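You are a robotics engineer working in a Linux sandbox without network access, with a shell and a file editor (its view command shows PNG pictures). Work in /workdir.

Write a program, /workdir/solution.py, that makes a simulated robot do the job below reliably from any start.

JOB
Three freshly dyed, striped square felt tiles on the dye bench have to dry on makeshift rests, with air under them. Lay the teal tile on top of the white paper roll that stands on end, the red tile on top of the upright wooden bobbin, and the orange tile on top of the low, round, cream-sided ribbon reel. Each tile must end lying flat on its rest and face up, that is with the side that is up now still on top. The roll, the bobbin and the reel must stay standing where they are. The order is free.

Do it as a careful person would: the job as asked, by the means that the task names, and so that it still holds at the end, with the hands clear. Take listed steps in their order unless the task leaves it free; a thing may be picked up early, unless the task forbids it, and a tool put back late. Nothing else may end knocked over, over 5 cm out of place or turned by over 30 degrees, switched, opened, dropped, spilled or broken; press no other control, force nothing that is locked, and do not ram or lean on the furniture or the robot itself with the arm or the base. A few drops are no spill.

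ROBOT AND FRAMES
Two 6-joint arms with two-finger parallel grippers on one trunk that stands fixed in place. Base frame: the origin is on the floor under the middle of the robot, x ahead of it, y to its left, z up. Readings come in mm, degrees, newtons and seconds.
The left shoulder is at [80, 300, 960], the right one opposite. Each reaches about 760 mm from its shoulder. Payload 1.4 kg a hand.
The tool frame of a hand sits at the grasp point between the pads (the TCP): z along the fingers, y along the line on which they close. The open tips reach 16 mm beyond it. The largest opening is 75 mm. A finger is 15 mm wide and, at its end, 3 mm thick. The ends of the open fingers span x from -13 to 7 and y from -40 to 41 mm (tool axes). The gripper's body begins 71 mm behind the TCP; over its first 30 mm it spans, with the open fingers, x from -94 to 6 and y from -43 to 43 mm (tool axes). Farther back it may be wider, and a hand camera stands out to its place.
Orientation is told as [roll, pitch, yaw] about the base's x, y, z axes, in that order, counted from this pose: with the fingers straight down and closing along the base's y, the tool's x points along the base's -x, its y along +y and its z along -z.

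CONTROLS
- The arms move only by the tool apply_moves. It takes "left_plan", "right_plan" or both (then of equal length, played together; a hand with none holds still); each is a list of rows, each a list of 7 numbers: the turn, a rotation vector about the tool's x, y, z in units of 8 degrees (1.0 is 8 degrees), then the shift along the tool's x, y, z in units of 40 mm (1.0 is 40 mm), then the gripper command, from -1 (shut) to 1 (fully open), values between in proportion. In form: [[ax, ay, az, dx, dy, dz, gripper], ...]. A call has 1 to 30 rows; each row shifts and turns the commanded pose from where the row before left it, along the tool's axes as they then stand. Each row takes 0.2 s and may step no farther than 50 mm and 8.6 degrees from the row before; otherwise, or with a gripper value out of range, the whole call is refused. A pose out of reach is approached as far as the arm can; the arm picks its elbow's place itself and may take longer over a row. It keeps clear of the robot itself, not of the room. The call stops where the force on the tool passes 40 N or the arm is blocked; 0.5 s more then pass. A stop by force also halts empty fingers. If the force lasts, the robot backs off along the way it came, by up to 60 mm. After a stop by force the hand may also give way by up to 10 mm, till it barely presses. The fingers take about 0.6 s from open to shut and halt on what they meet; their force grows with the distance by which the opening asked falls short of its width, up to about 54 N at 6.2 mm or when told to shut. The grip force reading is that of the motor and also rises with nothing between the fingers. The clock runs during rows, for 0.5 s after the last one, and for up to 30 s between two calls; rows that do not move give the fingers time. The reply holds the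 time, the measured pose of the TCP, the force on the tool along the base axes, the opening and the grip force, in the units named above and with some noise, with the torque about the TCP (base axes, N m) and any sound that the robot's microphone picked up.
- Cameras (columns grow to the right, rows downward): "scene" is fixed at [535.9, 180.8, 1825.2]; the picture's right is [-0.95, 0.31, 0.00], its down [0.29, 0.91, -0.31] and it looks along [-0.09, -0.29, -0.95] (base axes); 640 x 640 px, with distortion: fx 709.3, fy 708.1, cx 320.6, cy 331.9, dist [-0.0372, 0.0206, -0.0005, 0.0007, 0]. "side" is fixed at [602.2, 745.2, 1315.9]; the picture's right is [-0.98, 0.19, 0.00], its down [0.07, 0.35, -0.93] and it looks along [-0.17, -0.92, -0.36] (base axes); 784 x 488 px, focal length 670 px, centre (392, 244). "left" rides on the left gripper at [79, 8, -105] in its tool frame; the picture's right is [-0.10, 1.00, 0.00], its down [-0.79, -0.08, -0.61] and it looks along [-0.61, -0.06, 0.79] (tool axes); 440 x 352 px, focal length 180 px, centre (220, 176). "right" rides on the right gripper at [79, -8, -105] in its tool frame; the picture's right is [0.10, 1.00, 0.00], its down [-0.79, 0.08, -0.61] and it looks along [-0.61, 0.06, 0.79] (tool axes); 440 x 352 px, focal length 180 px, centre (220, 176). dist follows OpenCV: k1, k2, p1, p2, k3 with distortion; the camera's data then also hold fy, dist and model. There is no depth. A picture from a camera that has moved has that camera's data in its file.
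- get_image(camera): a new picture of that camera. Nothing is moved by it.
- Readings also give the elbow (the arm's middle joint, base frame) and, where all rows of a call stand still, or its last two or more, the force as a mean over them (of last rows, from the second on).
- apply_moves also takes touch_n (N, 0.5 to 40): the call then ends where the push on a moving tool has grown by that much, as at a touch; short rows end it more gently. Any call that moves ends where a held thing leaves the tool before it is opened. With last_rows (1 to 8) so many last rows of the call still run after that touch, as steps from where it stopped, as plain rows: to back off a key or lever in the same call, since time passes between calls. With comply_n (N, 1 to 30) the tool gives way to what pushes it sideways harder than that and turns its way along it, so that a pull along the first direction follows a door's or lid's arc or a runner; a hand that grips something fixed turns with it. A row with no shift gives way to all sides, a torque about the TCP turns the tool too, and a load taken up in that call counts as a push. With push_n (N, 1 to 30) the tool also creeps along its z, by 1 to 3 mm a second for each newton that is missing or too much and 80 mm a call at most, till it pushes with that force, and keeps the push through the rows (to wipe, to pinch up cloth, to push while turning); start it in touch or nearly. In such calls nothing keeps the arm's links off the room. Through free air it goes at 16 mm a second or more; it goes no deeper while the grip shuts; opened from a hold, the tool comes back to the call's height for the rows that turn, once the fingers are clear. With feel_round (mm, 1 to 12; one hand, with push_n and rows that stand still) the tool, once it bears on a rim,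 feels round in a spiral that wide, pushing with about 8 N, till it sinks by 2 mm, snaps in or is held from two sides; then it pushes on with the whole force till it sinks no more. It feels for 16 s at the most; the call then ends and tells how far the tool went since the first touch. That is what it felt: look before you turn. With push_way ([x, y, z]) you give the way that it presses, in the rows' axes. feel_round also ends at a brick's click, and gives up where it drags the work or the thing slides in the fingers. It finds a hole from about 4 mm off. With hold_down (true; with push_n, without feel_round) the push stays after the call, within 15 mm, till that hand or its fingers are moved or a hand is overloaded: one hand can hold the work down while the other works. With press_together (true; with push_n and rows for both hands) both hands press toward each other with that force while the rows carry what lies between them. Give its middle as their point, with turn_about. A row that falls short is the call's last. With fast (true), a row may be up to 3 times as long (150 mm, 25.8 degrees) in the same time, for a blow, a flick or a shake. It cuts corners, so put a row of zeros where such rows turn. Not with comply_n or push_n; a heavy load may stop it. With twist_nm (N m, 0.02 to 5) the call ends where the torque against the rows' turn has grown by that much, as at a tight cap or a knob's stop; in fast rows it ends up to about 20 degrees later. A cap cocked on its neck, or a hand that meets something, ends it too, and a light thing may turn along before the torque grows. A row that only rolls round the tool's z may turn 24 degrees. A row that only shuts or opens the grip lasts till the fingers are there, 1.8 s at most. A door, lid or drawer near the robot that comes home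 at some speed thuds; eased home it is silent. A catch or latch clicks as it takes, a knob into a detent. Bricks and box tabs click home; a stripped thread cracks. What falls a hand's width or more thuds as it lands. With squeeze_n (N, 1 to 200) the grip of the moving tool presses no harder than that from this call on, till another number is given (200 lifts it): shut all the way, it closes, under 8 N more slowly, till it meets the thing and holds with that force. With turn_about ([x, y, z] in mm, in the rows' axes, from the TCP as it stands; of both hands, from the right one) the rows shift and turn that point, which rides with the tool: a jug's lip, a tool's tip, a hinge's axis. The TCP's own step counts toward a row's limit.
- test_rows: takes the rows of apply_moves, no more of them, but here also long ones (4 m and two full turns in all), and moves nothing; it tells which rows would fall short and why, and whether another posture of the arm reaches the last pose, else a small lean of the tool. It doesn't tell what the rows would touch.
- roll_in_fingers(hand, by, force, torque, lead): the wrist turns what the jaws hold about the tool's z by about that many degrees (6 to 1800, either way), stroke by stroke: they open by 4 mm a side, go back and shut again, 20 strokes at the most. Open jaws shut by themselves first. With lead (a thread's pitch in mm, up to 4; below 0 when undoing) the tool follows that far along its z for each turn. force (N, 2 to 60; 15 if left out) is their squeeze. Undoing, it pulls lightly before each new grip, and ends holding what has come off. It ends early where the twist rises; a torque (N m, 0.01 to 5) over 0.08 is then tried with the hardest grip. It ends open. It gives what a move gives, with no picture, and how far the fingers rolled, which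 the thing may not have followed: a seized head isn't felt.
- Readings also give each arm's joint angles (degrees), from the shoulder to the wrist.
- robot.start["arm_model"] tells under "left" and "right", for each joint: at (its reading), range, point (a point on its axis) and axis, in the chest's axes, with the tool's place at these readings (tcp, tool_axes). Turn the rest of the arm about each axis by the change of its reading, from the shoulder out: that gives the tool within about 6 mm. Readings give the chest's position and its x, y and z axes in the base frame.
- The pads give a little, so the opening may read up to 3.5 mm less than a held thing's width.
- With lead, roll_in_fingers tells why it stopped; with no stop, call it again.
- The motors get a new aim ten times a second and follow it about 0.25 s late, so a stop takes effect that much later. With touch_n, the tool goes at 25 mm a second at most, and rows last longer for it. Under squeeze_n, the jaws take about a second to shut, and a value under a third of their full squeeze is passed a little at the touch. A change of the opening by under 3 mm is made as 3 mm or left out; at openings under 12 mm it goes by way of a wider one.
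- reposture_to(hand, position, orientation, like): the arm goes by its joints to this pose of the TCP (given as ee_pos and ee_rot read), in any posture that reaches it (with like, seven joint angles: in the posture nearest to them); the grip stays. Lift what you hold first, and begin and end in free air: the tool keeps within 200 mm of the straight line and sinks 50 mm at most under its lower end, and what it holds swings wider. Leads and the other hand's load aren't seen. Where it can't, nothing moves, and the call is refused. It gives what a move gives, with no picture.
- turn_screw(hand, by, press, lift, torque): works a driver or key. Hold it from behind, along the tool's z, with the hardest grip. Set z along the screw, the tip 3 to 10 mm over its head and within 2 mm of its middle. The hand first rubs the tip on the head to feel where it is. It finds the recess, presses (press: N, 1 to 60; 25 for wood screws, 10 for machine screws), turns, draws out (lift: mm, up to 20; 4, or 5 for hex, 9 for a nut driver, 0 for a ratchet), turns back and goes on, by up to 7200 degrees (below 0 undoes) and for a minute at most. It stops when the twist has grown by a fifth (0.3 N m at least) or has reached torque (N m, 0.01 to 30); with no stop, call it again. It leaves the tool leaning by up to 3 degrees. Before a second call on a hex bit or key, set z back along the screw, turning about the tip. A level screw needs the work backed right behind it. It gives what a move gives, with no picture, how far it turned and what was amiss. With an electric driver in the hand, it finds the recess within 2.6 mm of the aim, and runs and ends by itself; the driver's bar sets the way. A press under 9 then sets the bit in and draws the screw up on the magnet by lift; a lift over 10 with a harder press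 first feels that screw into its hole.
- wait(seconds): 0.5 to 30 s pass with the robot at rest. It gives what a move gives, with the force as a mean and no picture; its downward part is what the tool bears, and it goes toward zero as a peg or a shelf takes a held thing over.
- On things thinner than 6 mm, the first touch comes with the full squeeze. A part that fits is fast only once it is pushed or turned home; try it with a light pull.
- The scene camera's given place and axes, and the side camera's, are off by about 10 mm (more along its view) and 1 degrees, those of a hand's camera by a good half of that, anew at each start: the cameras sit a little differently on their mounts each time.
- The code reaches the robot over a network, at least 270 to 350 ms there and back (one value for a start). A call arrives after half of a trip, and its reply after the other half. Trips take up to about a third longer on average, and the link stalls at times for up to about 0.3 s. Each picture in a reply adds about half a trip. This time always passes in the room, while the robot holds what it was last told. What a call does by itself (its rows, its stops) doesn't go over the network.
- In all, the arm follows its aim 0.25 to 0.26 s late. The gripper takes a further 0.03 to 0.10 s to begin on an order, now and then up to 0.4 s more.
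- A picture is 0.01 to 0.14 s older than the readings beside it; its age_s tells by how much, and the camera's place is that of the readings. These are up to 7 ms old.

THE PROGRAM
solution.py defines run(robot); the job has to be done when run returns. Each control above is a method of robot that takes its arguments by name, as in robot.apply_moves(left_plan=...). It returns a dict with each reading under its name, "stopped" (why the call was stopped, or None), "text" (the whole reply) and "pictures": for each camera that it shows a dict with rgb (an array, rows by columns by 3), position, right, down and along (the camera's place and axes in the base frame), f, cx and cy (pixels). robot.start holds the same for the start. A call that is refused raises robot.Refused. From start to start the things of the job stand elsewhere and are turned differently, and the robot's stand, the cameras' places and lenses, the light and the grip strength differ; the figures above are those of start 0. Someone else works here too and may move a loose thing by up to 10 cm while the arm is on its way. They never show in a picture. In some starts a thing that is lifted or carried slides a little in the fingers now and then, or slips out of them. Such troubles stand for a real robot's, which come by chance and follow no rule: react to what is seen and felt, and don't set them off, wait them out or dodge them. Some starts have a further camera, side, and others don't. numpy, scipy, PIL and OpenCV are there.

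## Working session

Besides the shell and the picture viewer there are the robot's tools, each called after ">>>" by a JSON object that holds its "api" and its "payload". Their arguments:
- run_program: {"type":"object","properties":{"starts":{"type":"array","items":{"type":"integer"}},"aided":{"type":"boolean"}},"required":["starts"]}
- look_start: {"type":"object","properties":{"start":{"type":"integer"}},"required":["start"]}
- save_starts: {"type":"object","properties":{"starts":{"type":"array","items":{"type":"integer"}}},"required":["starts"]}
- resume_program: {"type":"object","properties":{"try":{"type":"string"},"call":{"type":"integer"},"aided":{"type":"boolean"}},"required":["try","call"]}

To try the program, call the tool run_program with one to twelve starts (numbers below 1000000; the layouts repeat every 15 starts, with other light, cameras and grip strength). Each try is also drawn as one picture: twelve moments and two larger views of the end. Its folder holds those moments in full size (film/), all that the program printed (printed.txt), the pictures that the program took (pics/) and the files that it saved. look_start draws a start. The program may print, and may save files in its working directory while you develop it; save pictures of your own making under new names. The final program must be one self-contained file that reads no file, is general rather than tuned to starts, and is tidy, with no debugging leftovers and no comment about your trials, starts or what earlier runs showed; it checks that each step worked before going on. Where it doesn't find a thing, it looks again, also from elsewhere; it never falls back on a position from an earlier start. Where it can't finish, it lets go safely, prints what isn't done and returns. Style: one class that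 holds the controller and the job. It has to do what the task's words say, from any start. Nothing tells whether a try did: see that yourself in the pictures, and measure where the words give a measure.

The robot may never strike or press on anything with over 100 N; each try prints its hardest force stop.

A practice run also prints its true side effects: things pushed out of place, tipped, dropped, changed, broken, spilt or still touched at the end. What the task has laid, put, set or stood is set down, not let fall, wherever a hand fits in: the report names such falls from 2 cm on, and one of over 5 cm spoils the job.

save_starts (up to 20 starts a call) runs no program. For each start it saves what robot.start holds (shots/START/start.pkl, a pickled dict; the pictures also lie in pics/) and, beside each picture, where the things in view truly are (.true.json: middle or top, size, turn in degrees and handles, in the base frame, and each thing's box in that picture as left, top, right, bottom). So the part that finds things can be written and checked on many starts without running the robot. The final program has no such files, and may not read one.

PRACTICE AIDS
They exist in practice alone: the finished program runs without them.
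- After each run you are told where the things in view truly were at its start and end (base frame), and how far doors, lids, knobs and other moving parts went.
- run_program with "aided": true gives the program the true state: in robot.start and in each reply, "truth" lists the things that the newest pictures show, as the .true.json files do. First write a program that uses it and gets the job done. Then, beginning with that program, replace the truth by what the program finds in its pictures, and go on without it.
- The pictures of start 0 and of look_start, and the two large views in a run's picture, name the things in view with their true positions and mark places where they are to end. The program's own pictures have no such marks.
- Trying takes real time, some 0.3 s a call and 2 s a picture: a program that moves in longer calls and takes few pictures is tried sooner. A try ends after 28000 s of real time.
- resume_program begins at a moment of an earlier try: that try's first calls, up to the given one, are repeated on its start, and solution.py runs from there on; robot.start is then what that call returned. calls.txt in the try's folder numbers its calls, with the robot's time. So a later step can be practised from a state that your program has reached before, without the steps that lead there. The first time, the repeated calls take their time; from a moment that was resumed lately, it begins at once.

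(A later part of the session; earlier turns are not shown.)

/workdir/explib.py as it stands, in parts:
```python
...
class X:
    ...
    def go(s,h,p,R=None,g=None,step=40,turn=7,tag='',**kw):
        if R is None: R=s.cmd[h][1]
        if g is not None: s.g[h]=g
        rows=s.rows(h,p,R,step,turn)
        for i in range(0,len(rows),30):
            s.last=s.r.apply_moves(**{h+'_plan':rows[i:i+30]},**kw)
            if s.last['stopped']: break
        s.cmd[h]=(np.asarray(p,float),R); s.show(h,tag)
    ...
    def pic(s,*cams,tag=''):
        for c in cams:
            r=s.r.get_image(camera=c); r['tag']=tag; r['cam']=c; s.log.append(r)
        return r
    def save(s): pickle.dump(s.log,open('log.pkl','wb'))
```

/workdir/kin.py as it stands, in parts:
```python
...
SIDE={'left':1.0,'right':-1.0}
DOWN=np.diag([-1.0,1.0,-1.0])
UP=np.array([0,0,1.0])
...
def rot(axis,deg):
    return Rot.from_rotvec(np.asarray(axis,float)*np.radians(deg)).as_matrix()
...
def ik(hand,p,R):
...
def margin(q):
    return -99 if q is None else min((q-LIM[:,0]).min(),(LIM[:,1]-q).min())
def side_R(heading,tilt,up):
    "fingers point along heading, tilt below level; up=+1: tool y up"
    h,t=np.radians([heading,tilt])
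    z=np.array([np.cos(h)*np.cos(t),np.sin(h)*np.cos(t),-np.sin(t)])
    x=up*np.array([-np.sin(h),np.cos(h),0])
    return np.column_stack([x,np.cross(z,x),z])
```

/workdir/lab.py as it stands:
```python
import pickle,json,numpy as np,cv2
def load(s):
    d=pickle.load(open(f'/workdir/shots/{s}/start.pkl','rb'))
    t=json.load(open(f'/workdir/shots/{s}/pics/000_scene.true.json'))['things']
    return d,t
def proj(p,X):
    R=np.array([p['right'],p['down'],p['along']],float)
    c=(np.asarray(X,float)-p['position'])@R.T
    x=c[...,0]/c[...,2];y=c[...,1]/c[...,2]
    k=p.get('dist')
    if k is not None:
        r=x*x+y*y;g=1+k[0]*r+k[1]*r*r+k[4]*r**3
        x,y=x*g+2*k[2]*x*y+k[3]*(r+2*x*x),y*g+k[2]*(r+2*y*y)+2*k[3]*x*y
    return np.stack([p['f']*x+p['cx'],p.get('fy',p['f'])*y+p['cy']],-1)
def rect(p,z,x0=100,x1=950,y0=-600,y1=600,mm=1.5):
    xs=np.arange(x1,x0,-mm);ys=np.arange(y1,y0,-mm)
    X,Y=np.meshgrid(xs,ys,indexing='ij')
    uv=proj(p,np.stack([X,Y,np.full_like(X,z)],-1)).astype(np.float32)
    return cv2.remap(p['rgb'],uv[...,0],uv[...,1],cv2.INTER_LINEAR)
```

```bash
cd /workdir; ls runs/* runs/002_start0/*/ | head -80; head -48 runs/002_start0/printed.txt | cut -c1-300; cat runs/002_start0/calls.txt | head -12 | cut -c1-250
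```

```text
runs/002_start0:
calls.txt
film
film.png
log.pkl
pics
printed.txt
solution.py

runs/002_start0/film/:
00_0s.png
01_0s.png
02_6s.png
03_6s.png
04_9s.png
05_14s.png
06_22s.png
07_22s.png
08_24s.png
09_24s.png
10_29s.png
11_30s.png

runs/002_start0/pics/:
000_left.json
000_left.png
000_right.json
000_right.png
000_scene.json
000_scene.png
000_side.json
000_side.png
001_scene.json
001_scene.png
007_left.json
007_left.png
008_right.json
008_right.png
010_right.json
010_right.png
011_scene.json
011_scene.png
014_right.json
014_right.png
016_right.json
016_right.png
017_scene.json
017_scene.png
018_side.json
018_side.png
020_right.json
020_right.png
023_scene.json
023_scene.png
024_side.json
024_side.png
026_scene.json
026_scene.png
027_side.json
027_side.png
029_scene.json
029_scene.png
030_side.json
030_side.png
/workdir/runs/002_start0 ['.link', 'solution.py', 'printed.txt', 'pics']
taken
dict_keys(['stopped', 'text', 'taken', 'truth', 'pictures', 'tag', 'cam'])
 l t 2.2 cmd [ 305.  300. 1050.] err [ -0.4  -1.  -16.9] [ 0.3 -0.  -0.3] F [-3.3, -0.1, -3.8] w 74.9 0.1 stop None []
time_s: 2.2
left_ee_pos: [304.6, 299.0, 1033.1]
left_ee_rot: [0.3, 0.0, -0.3]
left_ft_force: [-3.3, -0.1, -3.8]
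left_torque: [0.01, -0.03, 0.0]
left_grip_width: 74.9
left_grasp_force: 0.1
left_joint angles: [0.4, 4.7, 0.0, 87.6, 87.7, 90.3, 0.0]
left_elbow: [101.9, 300.0, 1223.2]
left hand out of reach, approached as far as the arm can: row 5 (row 5: joint 4 at its end (1 is at the shoulder); short by 17.0 mm and 0.0 degrees)
right_ee_pos: [305.9, -299.2, 884.4]
right_ee_rot: [-0.3, -0.1, 0.6]
right_ft_force: [-0.5, -0.6, 1.0]
right_torque: [0.0, 0.01, 0.01]
right_grip_width: 74.9
right_grasp_force: 0.0
right_joint angles: [0.4, 8.0, 0.0, 118.4, 53.6, 90.3, -0.2]
right_elbow: [116.9, -300.0, 1221.0]
left joints allow a turn about the tool's z of: [120.0, -120.0]
chest position: [-0.1, -0.0, 960.0]
chest axes: [[1.0, 0.0, 0.0], [0.0, 1.0, 0.0], [0.0, 0.0, 1.0]]
dict_keys(['stopped', 'text', 'time_s', 'left_ee_pos', 'left_ee_rot', 'left_ft_force', 'left_torque', 'left_grip_width', 'left_grasp_force', 'left_joint angles', 'left_elbow', 'left hand out of reach, approached as far as the arm can', 'right_ee_pos', 'right_ee_rot', 'right_ft_force', 'right_torque'
 l t 3.2 cmd [ 305.  300. 1050.] err [ -0.4  -0.8 -16.9] [ 0.3  0.1 -0.3] F [-2.1, -0.4, -3.1] w 74.9 0.0 stop None []
 l t 4.2 cmd [ 305.  300. 1050.] err [ -0.4  -0.8 -16.9] [ 0.3  0.1 -0.3] F [-3.2, -0.7, -3.1] w 74.9 0.0 stop None []
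 r t 6.1 cmd [ 305. -300. 1050.] err [ -1.8   0.6 -17.2] [-0.1 -0.   0.4] F [-3.5, 0.7, -2.4] w 74.9 0.0 stop None []
 r t 8.2 cmd [ 420. -100. 1050.] err [ -94.5 -160.3  -18.2] [  0.   -0.4 -23.6] F [-2.9, -0.9, -2.5] w 74.9 0.0 stop None []
 r t 10.2 cmd [ 420. -100. 1050.] err [ -94.3 -160.1  -18. ] [  0.   -0.4 -23.6] F [-3.9, -0.7, -2.4] w 74.9 0.1 stop None []
 r t 11.6 cmd [450. -50. 980.] err [ -73.1 -176.2  -15.2] [  0.4  -0.8 -23.5] F [-1.9, -0.5, 1.1] w 74.9 0.1 stop None []
 r t 13.5 cmd [450. -50. 980.] err [ -73.  -176.1  -16.2] [  0.4  -0.8 -23.6] F [-2.4, -0.3, 0.3] w 0.0 41.6 stop None []
 r t 17.4 cmd [ 420.  -50. 1150.] err [ -71.9 -163.2  -17.7] [  0.3  -0.1 -23.8] F [0.9, 0.8, 3.7] w 74.9 0.1 stop None []
 r t 21.6 cmd [ 480.  150. 1300.] err [-2.000e-01 -2.062e+02 -1.850e+01] [ -0.2  -0.3 -23.7] F [1.1, 0.5, 1.6] w 74.9 0.1 stop None []
 r t 24.0 cmd [ 480.  250. 1300.] err [  39.1 -215.4  -13.8] [  0.4  -0.7 -23.7] F [-7.4, -6.9, -6.7] w 0.0 41.7 stop None []
 r t 28.8 cmd [ 480.  250. 1300.] err [  40.6 -214.9  -14.2] [  0.7  -0.4 -23.7] F [-5.0, -6.0, -6.4] w 74.9 0.1 stop None []
right hand would fall short: row 1 (row 1: the arm is stretched; short by 349.0 mm and 0.0 degrees; no clear posture reaches the last pose from here)
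1 0.2 s get_image
2 2.2 s apply_moves
3 3.2 s apply_moves
4 4.2 s apply_moves
5 6.1 s apply_moves
6 6.4 s get_image
7 6.8 s get_image
8 8.2 s apply_moves
9 8.6 s get_image
10 9.0 s get_image
11 10.2 s apply_moves
12 11.6 s apply_moves
```

```bash
cd /workdir; cat > mont.py <<'EOF'
import sys,cv2,numpy as np
# usage: mont.py cols scale gamma file[:x0,y0,x1,y1] ...
cols=int(sys.argv[1]); sc=float(sys.argv[2]); g=float(sys.argv[3]); ims=[]
for a in sys.argv[4:]:
    f,*c=a.split(':'); im=cv2.imread(f)
    if c: x0,y0,x1,y1=map(int,c[0].split(',')); im=im[y0:y1,x0:x1]
    im=cv2.resize(im,None,fx=sc,fy=sc,interpolation=cv2.INTER_CUBIC if sc>1 else cv2.INTER_AREA)
    im=(255*(im/255)**g).astype(np.uint8); cv2.putText(im,f.split('/')[-1][:-4],(2,12),0,0.45,(0,255,255)); ims.append(im)
H=max(i.shape[0] for i in ims);W=max(i.shape[1] for i in ims)
out=np.zeros((H*-(-len(ims)//cols),W*cols,3),np.uint8)
for k,i in enumerate(ims): out[k//cols*H:k//cols*H+i.shape[0],k%cols*W:k%cols*W+i.shape[1]]=i
cv2.imwrite('/workdir/v/a.png',out)
EOF
cd runs/002_start0/pics; python3 /workdir/mont.py 3 1.1 0.8 007_left.png 008_right.png 010_right.png 014_right.png 016_right.png 020_right.png; cp /workdir/v/a.png /workdir/v/b.png;  python3 /workdir/mont.py 2 0.9 0.6 023_scene.png 026_scene.png 027_side.png 030_side.png
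```

```text
(no output)
```

View /workdir/v/b.png

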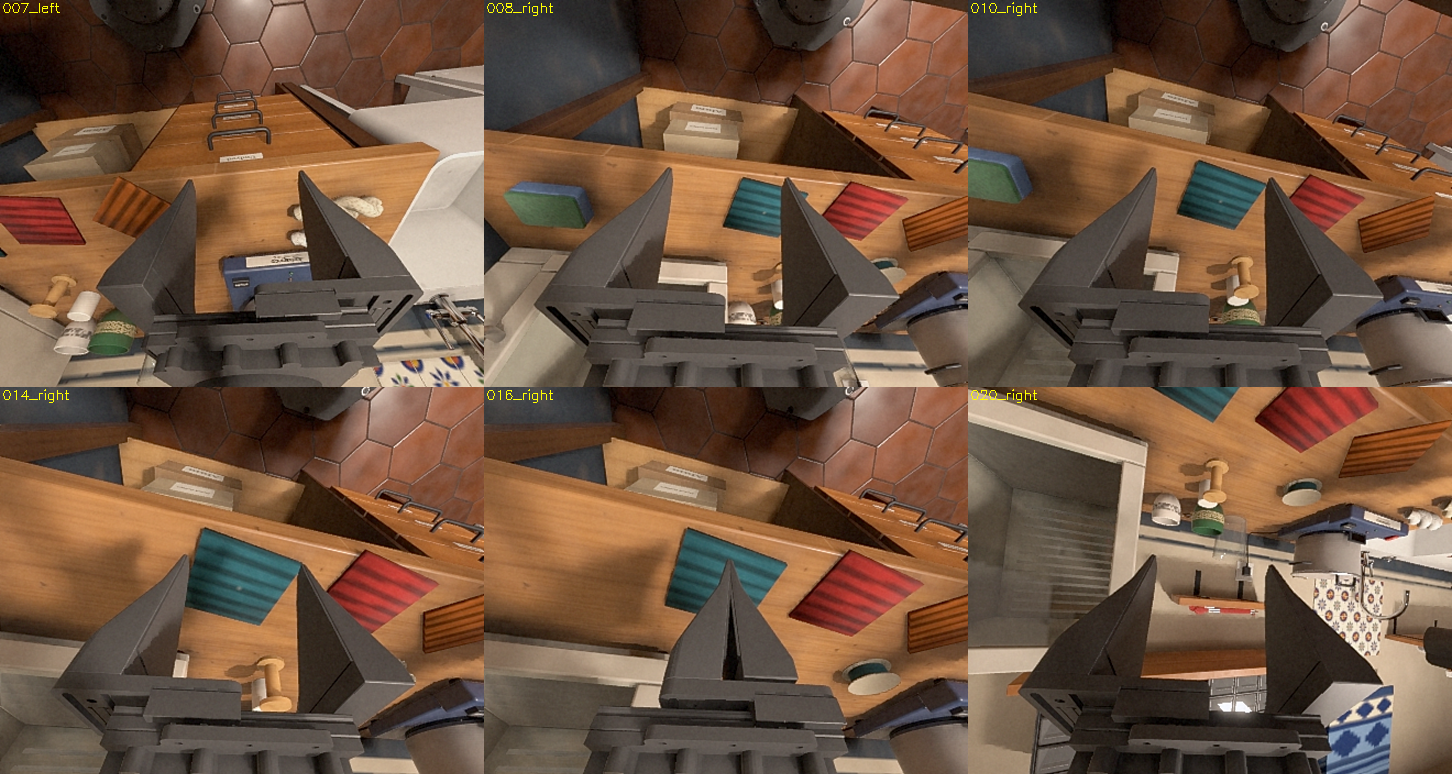

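View /workdir/v/a.png

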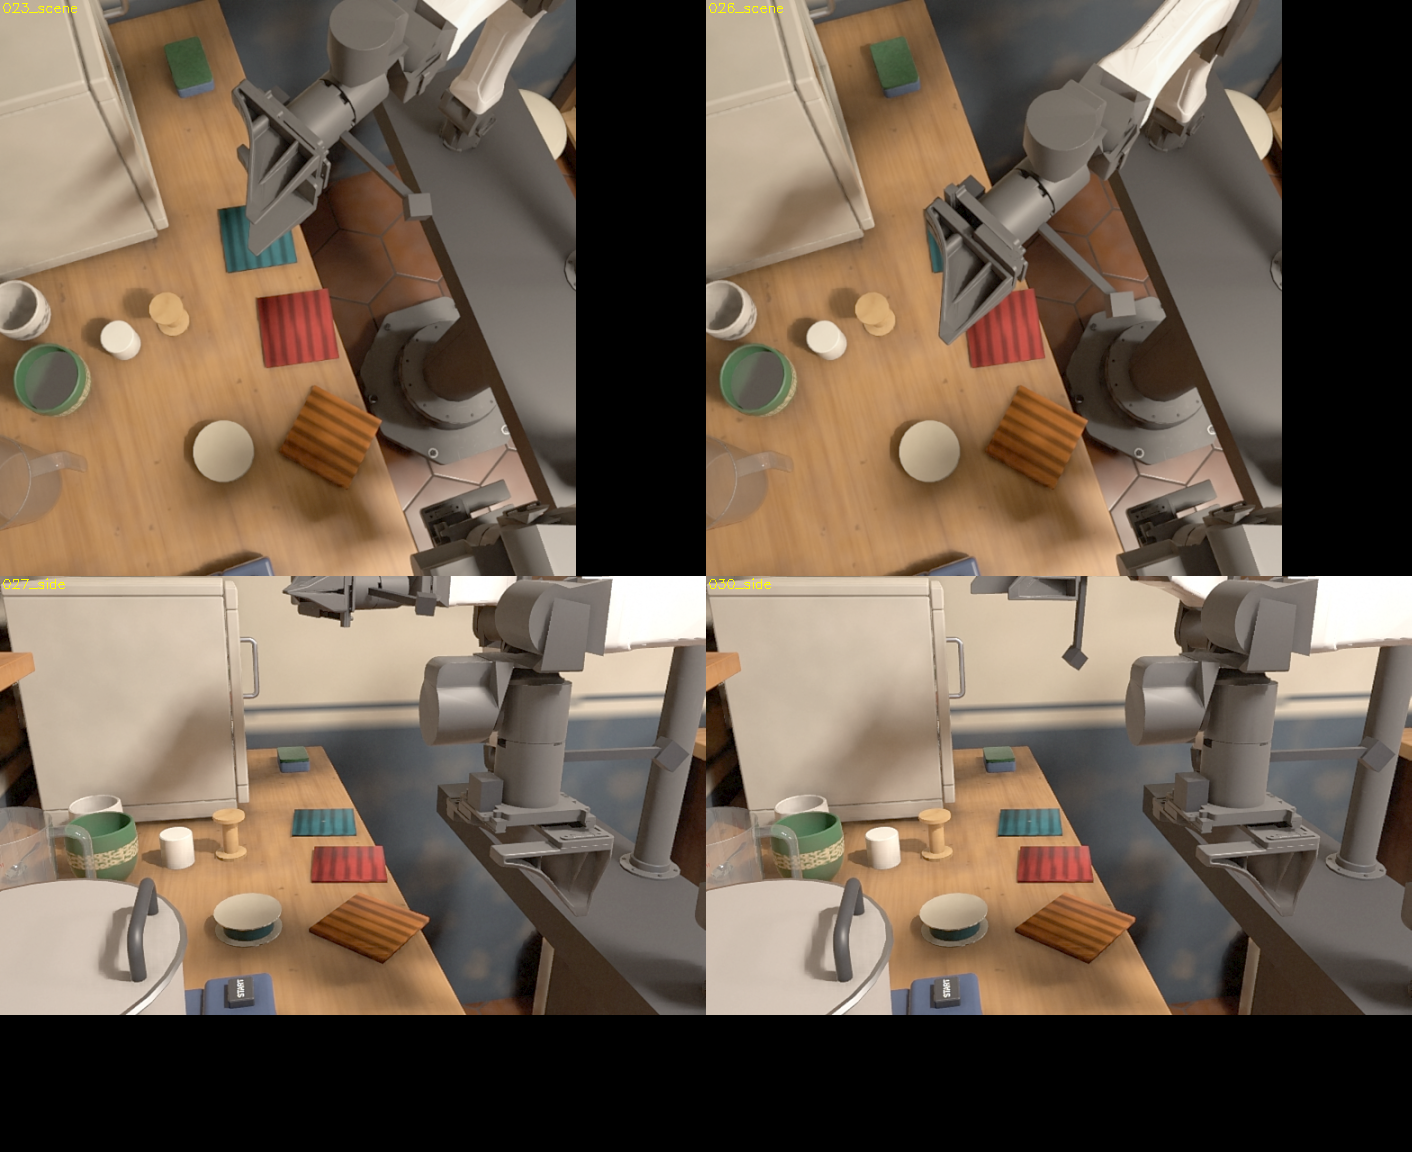

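```bash
cd /workdir; python3 -c "
from lab import *
rows=[]
for s in [2,9,10]:
    d,t=load(s); p=d['pictures']['scene']
    im=rect(p,885,x0=320,x1=760,y0=-360,y1=340,mm=1.35).astype(np.float32)
    im=cv2.GaussianBlur(im,(0,0),0.7)
    r,g,b=[im[...,i]+4 for i in range(3)]
    a=cv2.applyColorMap(np.clip(g/r*255,0,255).astype(np.uint8),cv2.COLORMAP_TURBO)
    c=cv2.applyColorMap(np.clip(b/r*255,0,255).astype(np.uint8),cv2.COLORMAP_TURBO)
    rows.append(np.hstack([im[:,:,::-1].astype(np.uint8),a,c]))
cv2.imwrite('v/a.png',np.vstack(rows))
"
```

```text
(no output)
```

View /workdir/v/a.png

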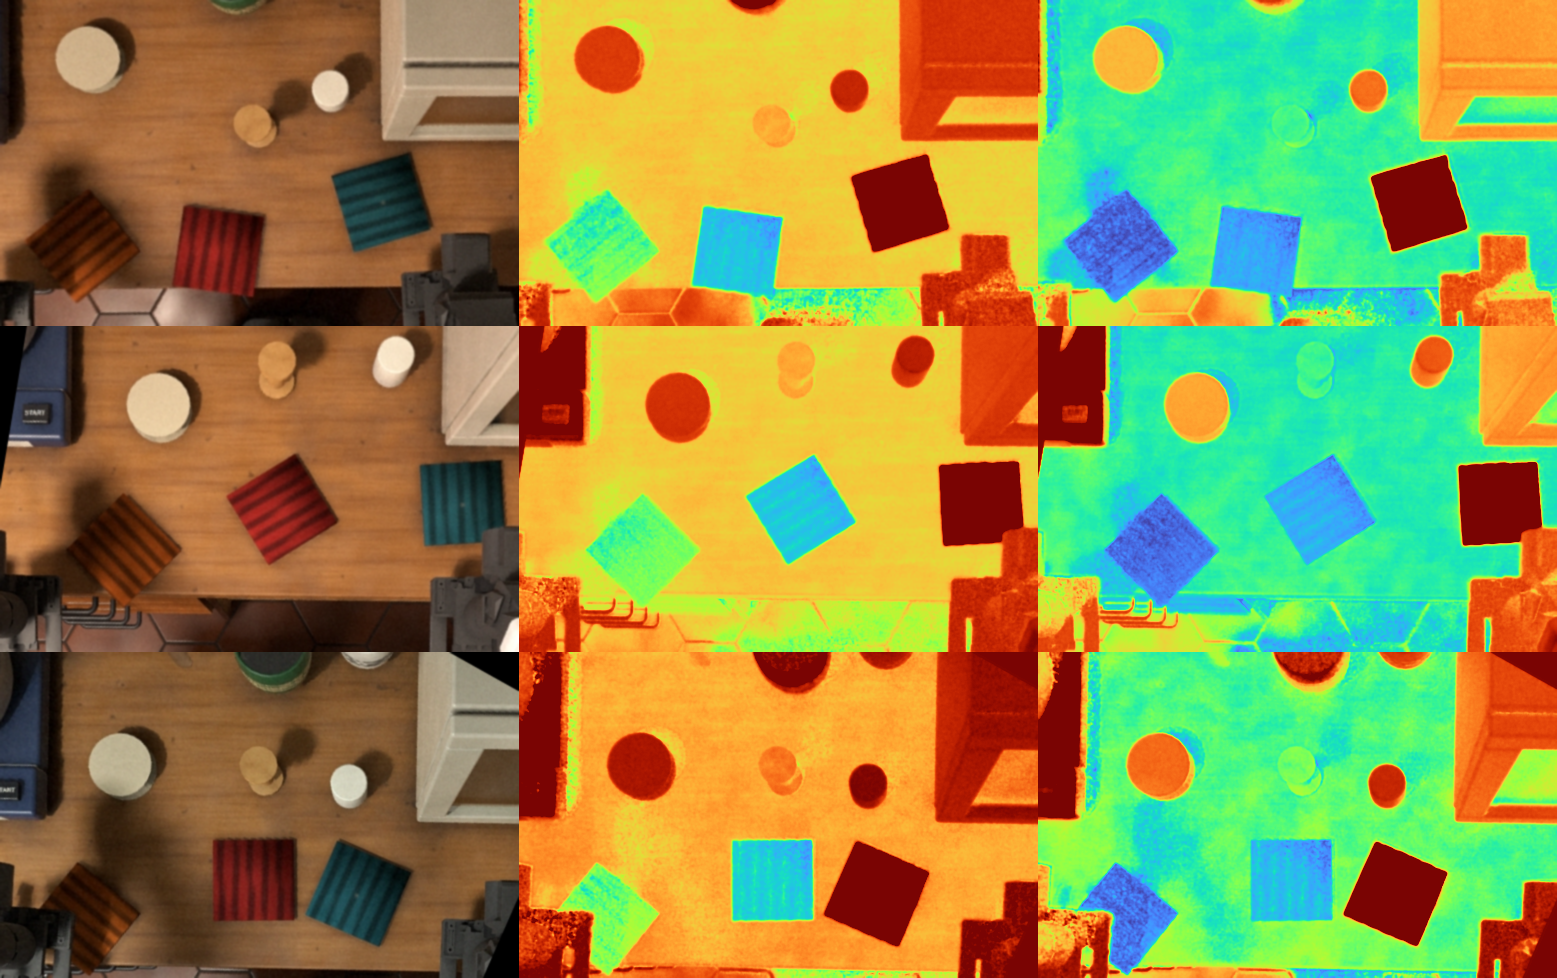

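>>> {"api": "save_starts", "payload": {"starts": [15,16,17,18,19,20,21,22,23,24,25,26,27,28,29,30,31,32,33,34]}}

```text
shots/15: start.pkl, pics/000_scene.true.json, pics/000_right.true.json, pics/000_left.true.json, pics/000_side.true.json
shots/16: start.pkl, pics/000_scene.true.json, pics/000_right.true.json, pics/000_left.true.json, pics/000_side.true.json
shots/17: start.pkl, pics/000_scene.true.json, pics/000_right.true.json, pics/000_left.true.json, pics/000_side.true.json
shots/18: start.pkl, pics/000_scene.true.json, pics/000_right.true.json, pics/000_left.true.json, pics/000_side.true.json
shots/19: start.pkl, pics/000_scene.true.json, pics/000_right.true.json, pics/000_left.true.json, pics/000_side.true.json
shots/20: start.pkl, pics/000_scene.true.json, pics/000_right.true.json, pics/000_left.true.json, pics/000_side.true.json
shots/21: start.pkl, pics/000_scene.true.json, pics/000_right.true.json, pics/000_left.true.json, pics/000_side.true.json
shots/22: start.pkl, pics/000_scene.true.json, pics/000_right.true.json, pics/000_left.true.json, pics/000_side.true.json
shots/23: start.pkl, pics/000_scene.true.json, pics/000_right.true.json, pics/000_left.true.json, pics/000_side.true.json
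shots/24: start.pkl, pics/000_scene.true.json, pics/000_right.true.json, pics/000_left.true.json, pics/000_side.true.json
shots/25: start.pkl, pics/000_scene.true.json, pics/000_right.true.json, pics/000_left.true.json, pics/000_side.true.json
shots/26: start.pkl, pics/000_scene.true.json, pics/000_right.true.json, pics/000_left.true.json, pics/000_side.true.json
shots/27: start.pkl, pics/000_scene.true.json, pics/000_right.true.json, pics/000_left.true.json, pics/000_side.true.json
shots/28: start.pkl, pics/000_scene.true.json, pics/000_right.true.json, pics/000_left.true.json, pics/000_side.true.json
shots/29: start.pkl, pics/000_scene.true.json, pics/000_right.true.json, pics/000_left.true.json, pics/000_side.true.json
shots/30: start.pkl, pics/000_scene.true.json, pics/000_right.true.json, pics/000_left.true.json, pics/000_side.true.json
shots/31: start.pkl, pics/000_scene.true.json, pics/000_right.true.json, pics/000_left.true.json, pics/000_side.true.json
shots/32: start.pkl, pics/000_scene.true.json, pics/000_right.true.json, pics/000_left.true.json, pics/000_side.true.json
shots/33: start.pkl, pics/000_scene.true.json, pics/000_right.true.json, pics/000_left.true.json, pics/000_side.true.json
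shots/34: start.pkl, pics/000_scene.true.json, pics/000_right.true.json, pics/000_left.true.json, pics/000_side.true.json
```

>>> {"api": "save_starts", "payload": {"starts": [35,36,37,38,39,40,41,42,43,44,45,46,47,48,49,50,51,52,53,54]}}

```text
shots/35: start.pkl, pics/000_scene.true.json, pics/000_right.true.json, pics/000_left.true.json, pics/000_side.true.json
shots/36: start.pkl, pics/000_scene.true.json, pics/000_right.true.json, pics/000_left.true.json, pics/000_side.true.json
shots/37: start.pkl, pics/000_scene.true.json, pics/000_right.true.json, pics/000_left.true.json, pics/000_side.true.json
shots/38: start.pkl, pics/000_scene.true.json, pics/000_right.true.json, pics/000_left.true.json, pics/000_side.true.json
shots/39: start.pkl, pics/000_scene.true.json, pics/000_right.true.json, pics/000_left.true.json, pics/000_side.true.json
shots/40: start.pkl, pics/000_scene.true.json, pics/000_right.true.json, pics/000_left.true.json, pics/000_side.true.json
shots/41: start.pkl, pics/000_scene.true.json, pics/000_right.true.json, pics/000_left.true.json, pics/000_side.true.json
shots/42: start.pkl, pics/000_scene.true.json, pics/000_right.true.json, pics/000_left.true.json, pics/000_side.true.json
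shots/43: start.pkl, pics/000_scene.true.json, pics/000_right.true.json, pics/000_left.true.json, pics/000_side.true.json
shots/44: start.pkl, pics/000_scene.true.json, pics/000_right.true.json, pics/000_left.true.json, pics/000_side.true.json
shots/45: start.pkl, pics/000_scene.true.json, pics/000_right.true.json, pics/000_left.true.json, pics/000_side.true.json
shots/46: start.pkl, pics/000_scene.true.json, pics/000_right.true.json, pics/000_left.true.json, pics/000_side.true.json
shots/47: start.pkl, pics/000_scene.true.json, pics/000_right.true.json, pics/000_left.true.json, pics/000_side.true.json
shots/48: start.pkl, pics/000_scene.true.json, pics/000_right.true.json, pics/000_left.true.json, pics/000_side.true.json
shots/49: start.pkl, pics/000_scene.true.json, pics/000_right.true.json, pics/000_left.true.json, pics/000_side.true.json
shots/50: start.pkl, pics/000_scene.true.json, pics/000_right.true.json, pics/000_left.true.json, pics/000_side.true.json
shots/51: start.pkl, pics/000_scene.true.json, pics/000_right.true.json, pics/000_left.true.json, pics/000_side.true.json
shots/52: start.pkl, pics/000_scene.true.json, pics/000_right.true.json, pics/000_left.true.json, pics/000_side.true.json
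shots/53: start.pkl, pics/000_scene.true.json, pics/000_right.true.json, pics/000_left.true.json, pics/000_side.true.json
shots/54: start.pkl, pics/000_scene.true.json, pics/000_right.true.json, pics/000_left.true.json, pics/000_side.true.json
```

```bash
cd /workdir; python3 -c "
from lab import *
for s in sorted(range(55),key=lambda s:(s%15,s)):
    try: d,t=load(s)
    except: continue
    p=d['pictures']['scene']
    print(s,np.round(d['left_ee_pos']),np.round(d['right_ee_pos']),'side' in d['pictures'],p['position'].round(),p['f'],d['pictures']['left']['f'],d['pictures']['right']['f'],t[0]['centre'])
"
```

```text
0 [305. 300. 885.] [ 306. -299.  884.] True [ 536.  181. 1825.] 709.3 180.3 180.3 [450.0, -217.0, 883.0]
15 [306. 298. 885.] [ 306. -298.  884.] True [ 439.   65. 1845.] 653.8 180.3 180.3 [450.0, -217.0, 883.0]
30 [306. 298. 885.] [ 306. -298.  884.] True [ 367.  178. 1823.] 664.6 180.3 180.3 [450.0, -217.0, 883.0]
45 [306. 300. 885.] [ 306. -299.  884.] True [ 144.   74. 1784.] 674.0 180.3 180.3 [450.0, -217.0, 883.0]
1 [306. 300. 884.] [ 323. -540.  886.] True [ 338. -333. 1914.] 673.4 180.3 180.3 [506.0, -342.0, 883.0]
16 [305. 299. 885.] [ 324. -539.  887.] True [  96. -135. 1874.] 670.3 180.3 180.3 [506.0, -342.0, 883.0]
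31 [305. 301. 884.] [ 324. -540.  887.] True [ 201.   39. 1899.] 602.3 180.3 180.3 [506.0, -342.0, 883.0]
46 [306. 300. 885.] [ 323. -540.  886.] True [ 689.   29. 1903.] 728.5 180.3 180.3 [506.0, -342.0, 883.0]
2 [306. 300. 884.] [ 309. -298.  885.] True [ 468. -163. 1836.] 595.5 180.3 180.3 [496.0, -209.0, 883.0]
17 [306. 302. 884.] [ 309. -298.  885.] True [ 290.  -33. 1833.] 656.0 180.3 180.3 [496.0, -209.0, 883.0]
32 [306. 300. 884.] [ 309. -302.  885.] True [ 253. -105. 1819.] 609.5 180.3 180.3 [496.0, -209.0, 883.0]
47 [306. 302. 884.] [ 308. -300.  883.] True [2.110e+02 1.000e+00 1.813e+03] 676.7 180.3 180.3 [496.0, -209.0, 883.0]
3 [306. 302. 885.] [ 308. -300.  885.] True [ 274.   85. 1848.] 661.1 180.3 180.3 [472.0, -304.0, 883.0]
18 [307. 300. 885.] [ 308. -300.  884.] True [ 387. -124. 1868.] 638.0 180.3 180.3 [472.0, -304.0, 883.0]
33 [307. 300. 885.] [ 308. -300.  884.] True [ 398.   80. 1867.] 697.7 180.3 180.3 [472.0, -304.0, 883.0]
48 [307. 298. 885.] [ 308. -300.  885.] True [ 450.  206. 1841.] 677.8 180.3 180.3 [472.0, -304.0, 883.0]
4 [306. 300. 884.] [ 305. -300.  884.] True [ 540.  -43. 1843.] 711.3 180.3 180.3 [458.0, -266.0, 883.0]
19 [306. 300. 884.] [ 304. -300.  884.] True [ 171.   -9. 1809.] 690.4 180.3 180.3 [458.0, -266.0, 883.0]
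34 [306. 303. 885.] [ 305. -298.  884.] True [ 400. -179. 1832.] 767.3 180.3 180.3 [458.0, -266.0, 883.0]
49 [305. 300. 884.] [ 305. -299.  884.] True [ 441. -109. 1845.] 650.3 180.3 180.3 [458.0, -266.0, 883.0]
5 [305. 298. 885.] [ 306. -302.  884.] True [ 574.   97. 1848.] 618.7 180.3 180.3 [490.0, -202.0, 883.0]
20 [305. 300. 885.] [ 306. -302.  884.] True [ 510.  -67. 1858.] 584.3 180.3 180.3 [490.0, -202.0, 883.0]
35 [305. 303. 884.] [ 306. -302.  884.] True [ 291.  183. 1819.] 593.1 180.3 180.3 [490.0, -202.0, 883.0]
50 [305. 300. 884.] [ 306. -298.  884.] True [ 377.  135. 1841.] 595.5 180.3 180.3 [490.0, -202.0, 883.0]
6 [308. 300. 884.] [ 270. -584.  885.] True [ 663. -370. 1950.] 781.3 180.3 180.3 [450.0, -312.0, 883.0]
21 [308. 298. 885.] [ 270. -584.  885.] True [ 470.  -42. 1989.] 812.1 180.3 180.3 [450.0, -312.0, 883.0]
36 [308. 300. 884.] [ 270. -584.  886.] True [ 118. -122. 1923.] 738.1 180.3 180.3 [450.0, -312.0, 883.0]
51 [308. 300. 884.] [ 270. -584.  885.] True [ 744.   36. 1933.] 785.5 180.3 180.3 [450.0, -312.0, 883.0]
7 [308. 301. 885.] [ 303. -300.  885.] True [ 161.  -14. 1795.] 699.6 180.3 180.3 [447.0, -214.0, 883.0]
22 [307. 299. 886.] [ 303. -300.  885.] True [ 547.  -95. 1837.] 564.1 180.3 180.3 [447.0, -214.0, 883.0]
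37 [307. 300. 884.] [ 303. -301.  884.] True [ 610.  115. 1825.] 605.9 180.3 180.3 [447.0, -214.0, 883.0]
52 [307. 298. 884.] [ 303. -298.  884.] True [ 585.  377. 2125.] 841.3 180.3 180.3 [447.0, -214.0, 883.0]
8 [304. 300. 884.] [ 252. -483.  886.] True [ 619. -338. 1886.] 666.4 180.3 180.3 [439.0, -290.0, 883.0]
23 [305. 302. 885.] [ 252. -483.  885.] True [ 209. -204. 1902.] 617.4 180.3 180.3 [439.0, -290.0, 883.0]
38 [306. 300. 885.] [ 252. -483.  886.] True [ 254. -387. 1865.] 718.4 180.3 180.3 [439.0, -290.0, 883.0]
53 [306. 298. 885.] [ 252. -484.  886.] True [ 234. -338. 1878.] 690.4 180.3 180.3 [439.0, -290.0, 883.0]
9 [302. 298. 887.] [ 305. -299.  884.] True [ 284.  -30. 1857.] 742.0 180.3 180.3 [509.0, -292.0, 883.0]
24 [303. 298. 890.] [ 306. -300.  884.] True [ 707. -188. 1834.] 683.0 180.3 180.3 [509.0, -292.0, 883.0]
39 [303. 300. 888.] [ 305. -300.  884.] True [ 190. -132. 1808.] 656.7 180.3 180.3 [509.0, -292.0, 883.0]
54 [303. 300. 888.] [ 305. -299.  884.] True [ 418.  -71. 1878.] 760.3 180.3 180.3 [509.0, -292.0, 883.0]
10 [307. 300. 885.] [ 305. -303.  884.] True [ 357. -147. 1826.] 713.9 180.3 180.3 [434.0, -134.0, 883.0]
25 [307. 301. 884.] [ 305. -300.  884.] True [ 206.  -65. 1811.] 652.6 180.3 180.3 [434.0, -134.0, 883.0]
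40 [307. 301. 885.] [ 305. -300.  884.] True [ 422.  -52. 1840.] 669.2 180.3 180.3 [434.0, -134.0, 883.0]
11 [303. 300. 887.] [ 309. -552.  886.] True [ 529. -138. 1934.] 670.1 180.3 180.3 [416.0, -280.0, 883.0]
26 [303. 298. 887.] [ 307. -300.  884.] True [ 517. -108. 1843.] 618.1 180.3 180.3 [416.0, -280.0, 883.0]
41 [302. 303. 887.] [ 307. -300.  884.] True [ 305.  103. 1839.] 585.8 180.3 180.3 [416.0, -280.0, 883.0]
12 [308. 303. 886.] [ 306. -303.  884.] True [ 586. -149. 1824.] 546.2 180.3 180.3 [468.0, -229.0, 883.0]
27 [308. 303. 885.] [ 306. -303.  884.] True [ 567. -194. 1817.] 554.8 180.3 180.3 [468.0, -229.0, 883.0]
42 [308. 303. 885.] [ 306. -300.  884.] True [ 578.  182. 1817.] 611.3 180.3 180.3 [468.0, -229.0, 883.0]
13 [306. 298. 884.] [ 306. -300.  884.] True [ 580.  -24. 1842.] 682.9 180.3 180.3 [427.0, -244.0, 883.0]
28 [306. 303. 884.] [ 306. -298.  884.] True [ 416.  -92. 1847.] 641.3 180.3 180.3 [427.0, -244.0, 883.0]
43 [306. 300. 884.] [ 306. -299.  884.] True [ 152.   13. 1791.] 689.5 180.3 180.3 [427.0, -244.0, 883.0]
14 [307. 298. 885.] [ 305. -298.  884.] True [ 202.   50. 1843.] 692.0 180.3 180.3 [483.0, -322.0, 883.0]
29 [308. 300. 885.] [ 305. -297.  884.] True [ 234.  -31. 1857.] 700.5 180.3 180.3 [483.0, -322.0, 883.0]
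44 [308. 303. 884.] [ 304. -300.  884.] True [ 384.  -30. 1884.] 548.0 180.3 180.3 [483.0, -322.0, 883.0]
```

```bash
cd /workdir; cat > cs.py <<'EOF'
from lab import *
S={}
for s in range(55):
    d,t=load(s); p=d['pictures']['scene']; im=p['rgb'].astype(float)
    w=rect(p,880,400,700,-200,200,4).reshape(-1,3).astype(float); w=w[w.sum(1)>60]
    wu,wv=np.median(w[:,1]/w[:,0]),np.median(w[:,2]/w[:,0]); wl=np.median(w[:,0])
    S.setdefault('wood',[]).append([wu,wv,wl,0,0,0])
    for th,n in zip(t[:6],['teal','roll','red','bobbin','orange','reel']):
        b=th['box']; c=np.array([(b[0]+b[2])/2,(b[1]+b[3])/2])
        c+=proj(p,[*th['centre'][:2],th['foot_top_z'][1]])-proj(p,th['centre'])
        r=12 if n in('teal','red','orange') else 5
        x,y=c.round().astype(int); px=im[y-r:y+r+1,x-r:x+r+1].reshape(-1,3)+1
        u,v=np.median(px[:,1]/px[:,0]),np.median(px[:,2]/px[:,0]); l=np.median(px.max(1))
        S.setdefault(n,[]).append([u,v,l,np.log(u/wu),np.log(v/wv),l/wl])
np.set_printoptions(suppress=True,linewidth=200)
for n,a in S.items():
    a=np.array(a); print(n); print(np.percentile(a,[0,10,50,90,100],axis=0).round(2))
EOF
python3 cs.py
cat > e2.py <<'EOF'
def run(robot):
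    x=X(robot)
    for h in ('right','left'):
        s=SIDE[h]
        p=x.cmd[h][0]; x.go(h,[p[0],p[1],1000],DOWN)
    for h in ('right','left'):
        s=SIDE[h]
        def T(yaw,lean): return rot(UP,-s*yaw)@rot([0,1,0],-lean)@DOWN
        def H(hd,t,up): return side_R(-s*hd,t,-s*up)
        poses=[([380,200,1000],T(10,0)),([420,100,980],T(30,0)),([440,0,960],T(30,0)),([440,-100,1000],T(40,0)),([440,100,1000],T(-20,0)),([450,80,1080],T(20,35)),([450,0,1020],T(20,55)),
          ([450,0,1020],H(35,30,1)),([360,60,980],H(45,20,1)),([350,-20,1000],H(55,15,1)),([480,20,1020],H(35,10,1)),([450,0,1020],T(20,55)),([450,0,1020],H(35,30,-1)),([340,60,990],H(15,22,-1)),([400,120,1050],T(20,40))]
        for p,R in poses:
            p=[p[0],s*p[1],p[2]]
            p0,R0=x.cmd[h]; rv=Rot.from_matrix(R0.T@R).as_rotvec()
            m=min(margin(ik(h,p0+(np.array(p)-p0)*k,R0@Rot.from_rotvec(rv*k).as_matrix())) for k in np.linspace(0,1,10))
            if m<1: print('skip',p,m); continue
            x.go(h,p,R); r=x.pic(h); r['state']={k:v for k,v in x.last.items() if k.startswith(h)}
        x.go(h,[300,s*330,1000],T(0,0))
    x.pic('scene')
    x.save()
EOF
cat kin.py explib.py e2.py > solution.py
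```

```text
wood
[[  0.59   0.3  123.     0.     0.     0.  ]
 [  0.61   0.32 137.4    0.     0.     0.  ]
 [  0.63   0.35 159.     0.     0.     0.  ]
 [  0.67   0.4  179.     0.     0.     0.  ]
 [  0.7    0.43 194.     0.     0.     0.  ]]
teal
[[ 1.85  1.82 47.    1.11  1.59  0.3 ]
 [ 1.93  1.91 54.    1.13  1.7   0.36]
 [ 2.05  2.08 60.    1.17  1.8   0.39]
 [ 2.18  2.32 74.6   1.22  1.84  0.45]
 [ 2.33  2.52 83.    1.24  1.87  0.52]]
roll
[[  0.85   0.71 192.     0.3    0.62   1.32]
 [  0.88   0.75 212.     0.35   0.74   1.38]
 [  0.91   0.79 235.     0.37   0.84   1.46]
 [  0.99   0.9  254.2    0.39   0.89   1.58]
 [  1.07   1.04 256.     0.43   1.02   1.7 ]]
red
[[  0.24   0.18 104.    -1.    -0.76   0.75]
 [  0.24   0.19 113.4   -0.96  -0.62   0.77]
 [  0.25   0.21 130.    -0.91  -0.51   0.82]
 [  0.27   0.23 145.2   -0.89  -0.45   0.87]
 [  0.29   0.26 170.    -0.85  -0.41   0.9 ]]
bobbin
[[  0.65   0.34 157.     0.04  -0.05   1.13]
 [  0.66   0.35 174.8    0.07   0.03   1.17]
 [  0.69   0.38 197.     0.09   0.09   1.24]
 [  0.72   0.41 218.     0.1    0.12   1.31]
 [  0.76   0.45 248.     0.11   0.14   1.39]]
orange
[[  0.35   0.06  53.    -0.56  -1.84   0.36]
 [  0.37   0.07  56.8   -0.51  -1.64   0.39]
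 [  0.41   0.09  80.    -0.42  -1.31   0.52]
 [  0.45   0.15 152.8   -0.33  -0.85   0.91]
 [  0.5    0.19 174.    -0.31  -0.73   0.95]]
reel
[[  0.81   0.62 175.     0.25   0.48   1.25]
 [  0.83   0.65 193.     0.3    0.6    1.31]
 [  0.87   0.68 216.     0.32   0.69   1.37]
 [  0.91   0.76 238.8    0.33   0.73   1.42]
 [  1.01   0.89 256.     0.37   0.79   1.52]]
```

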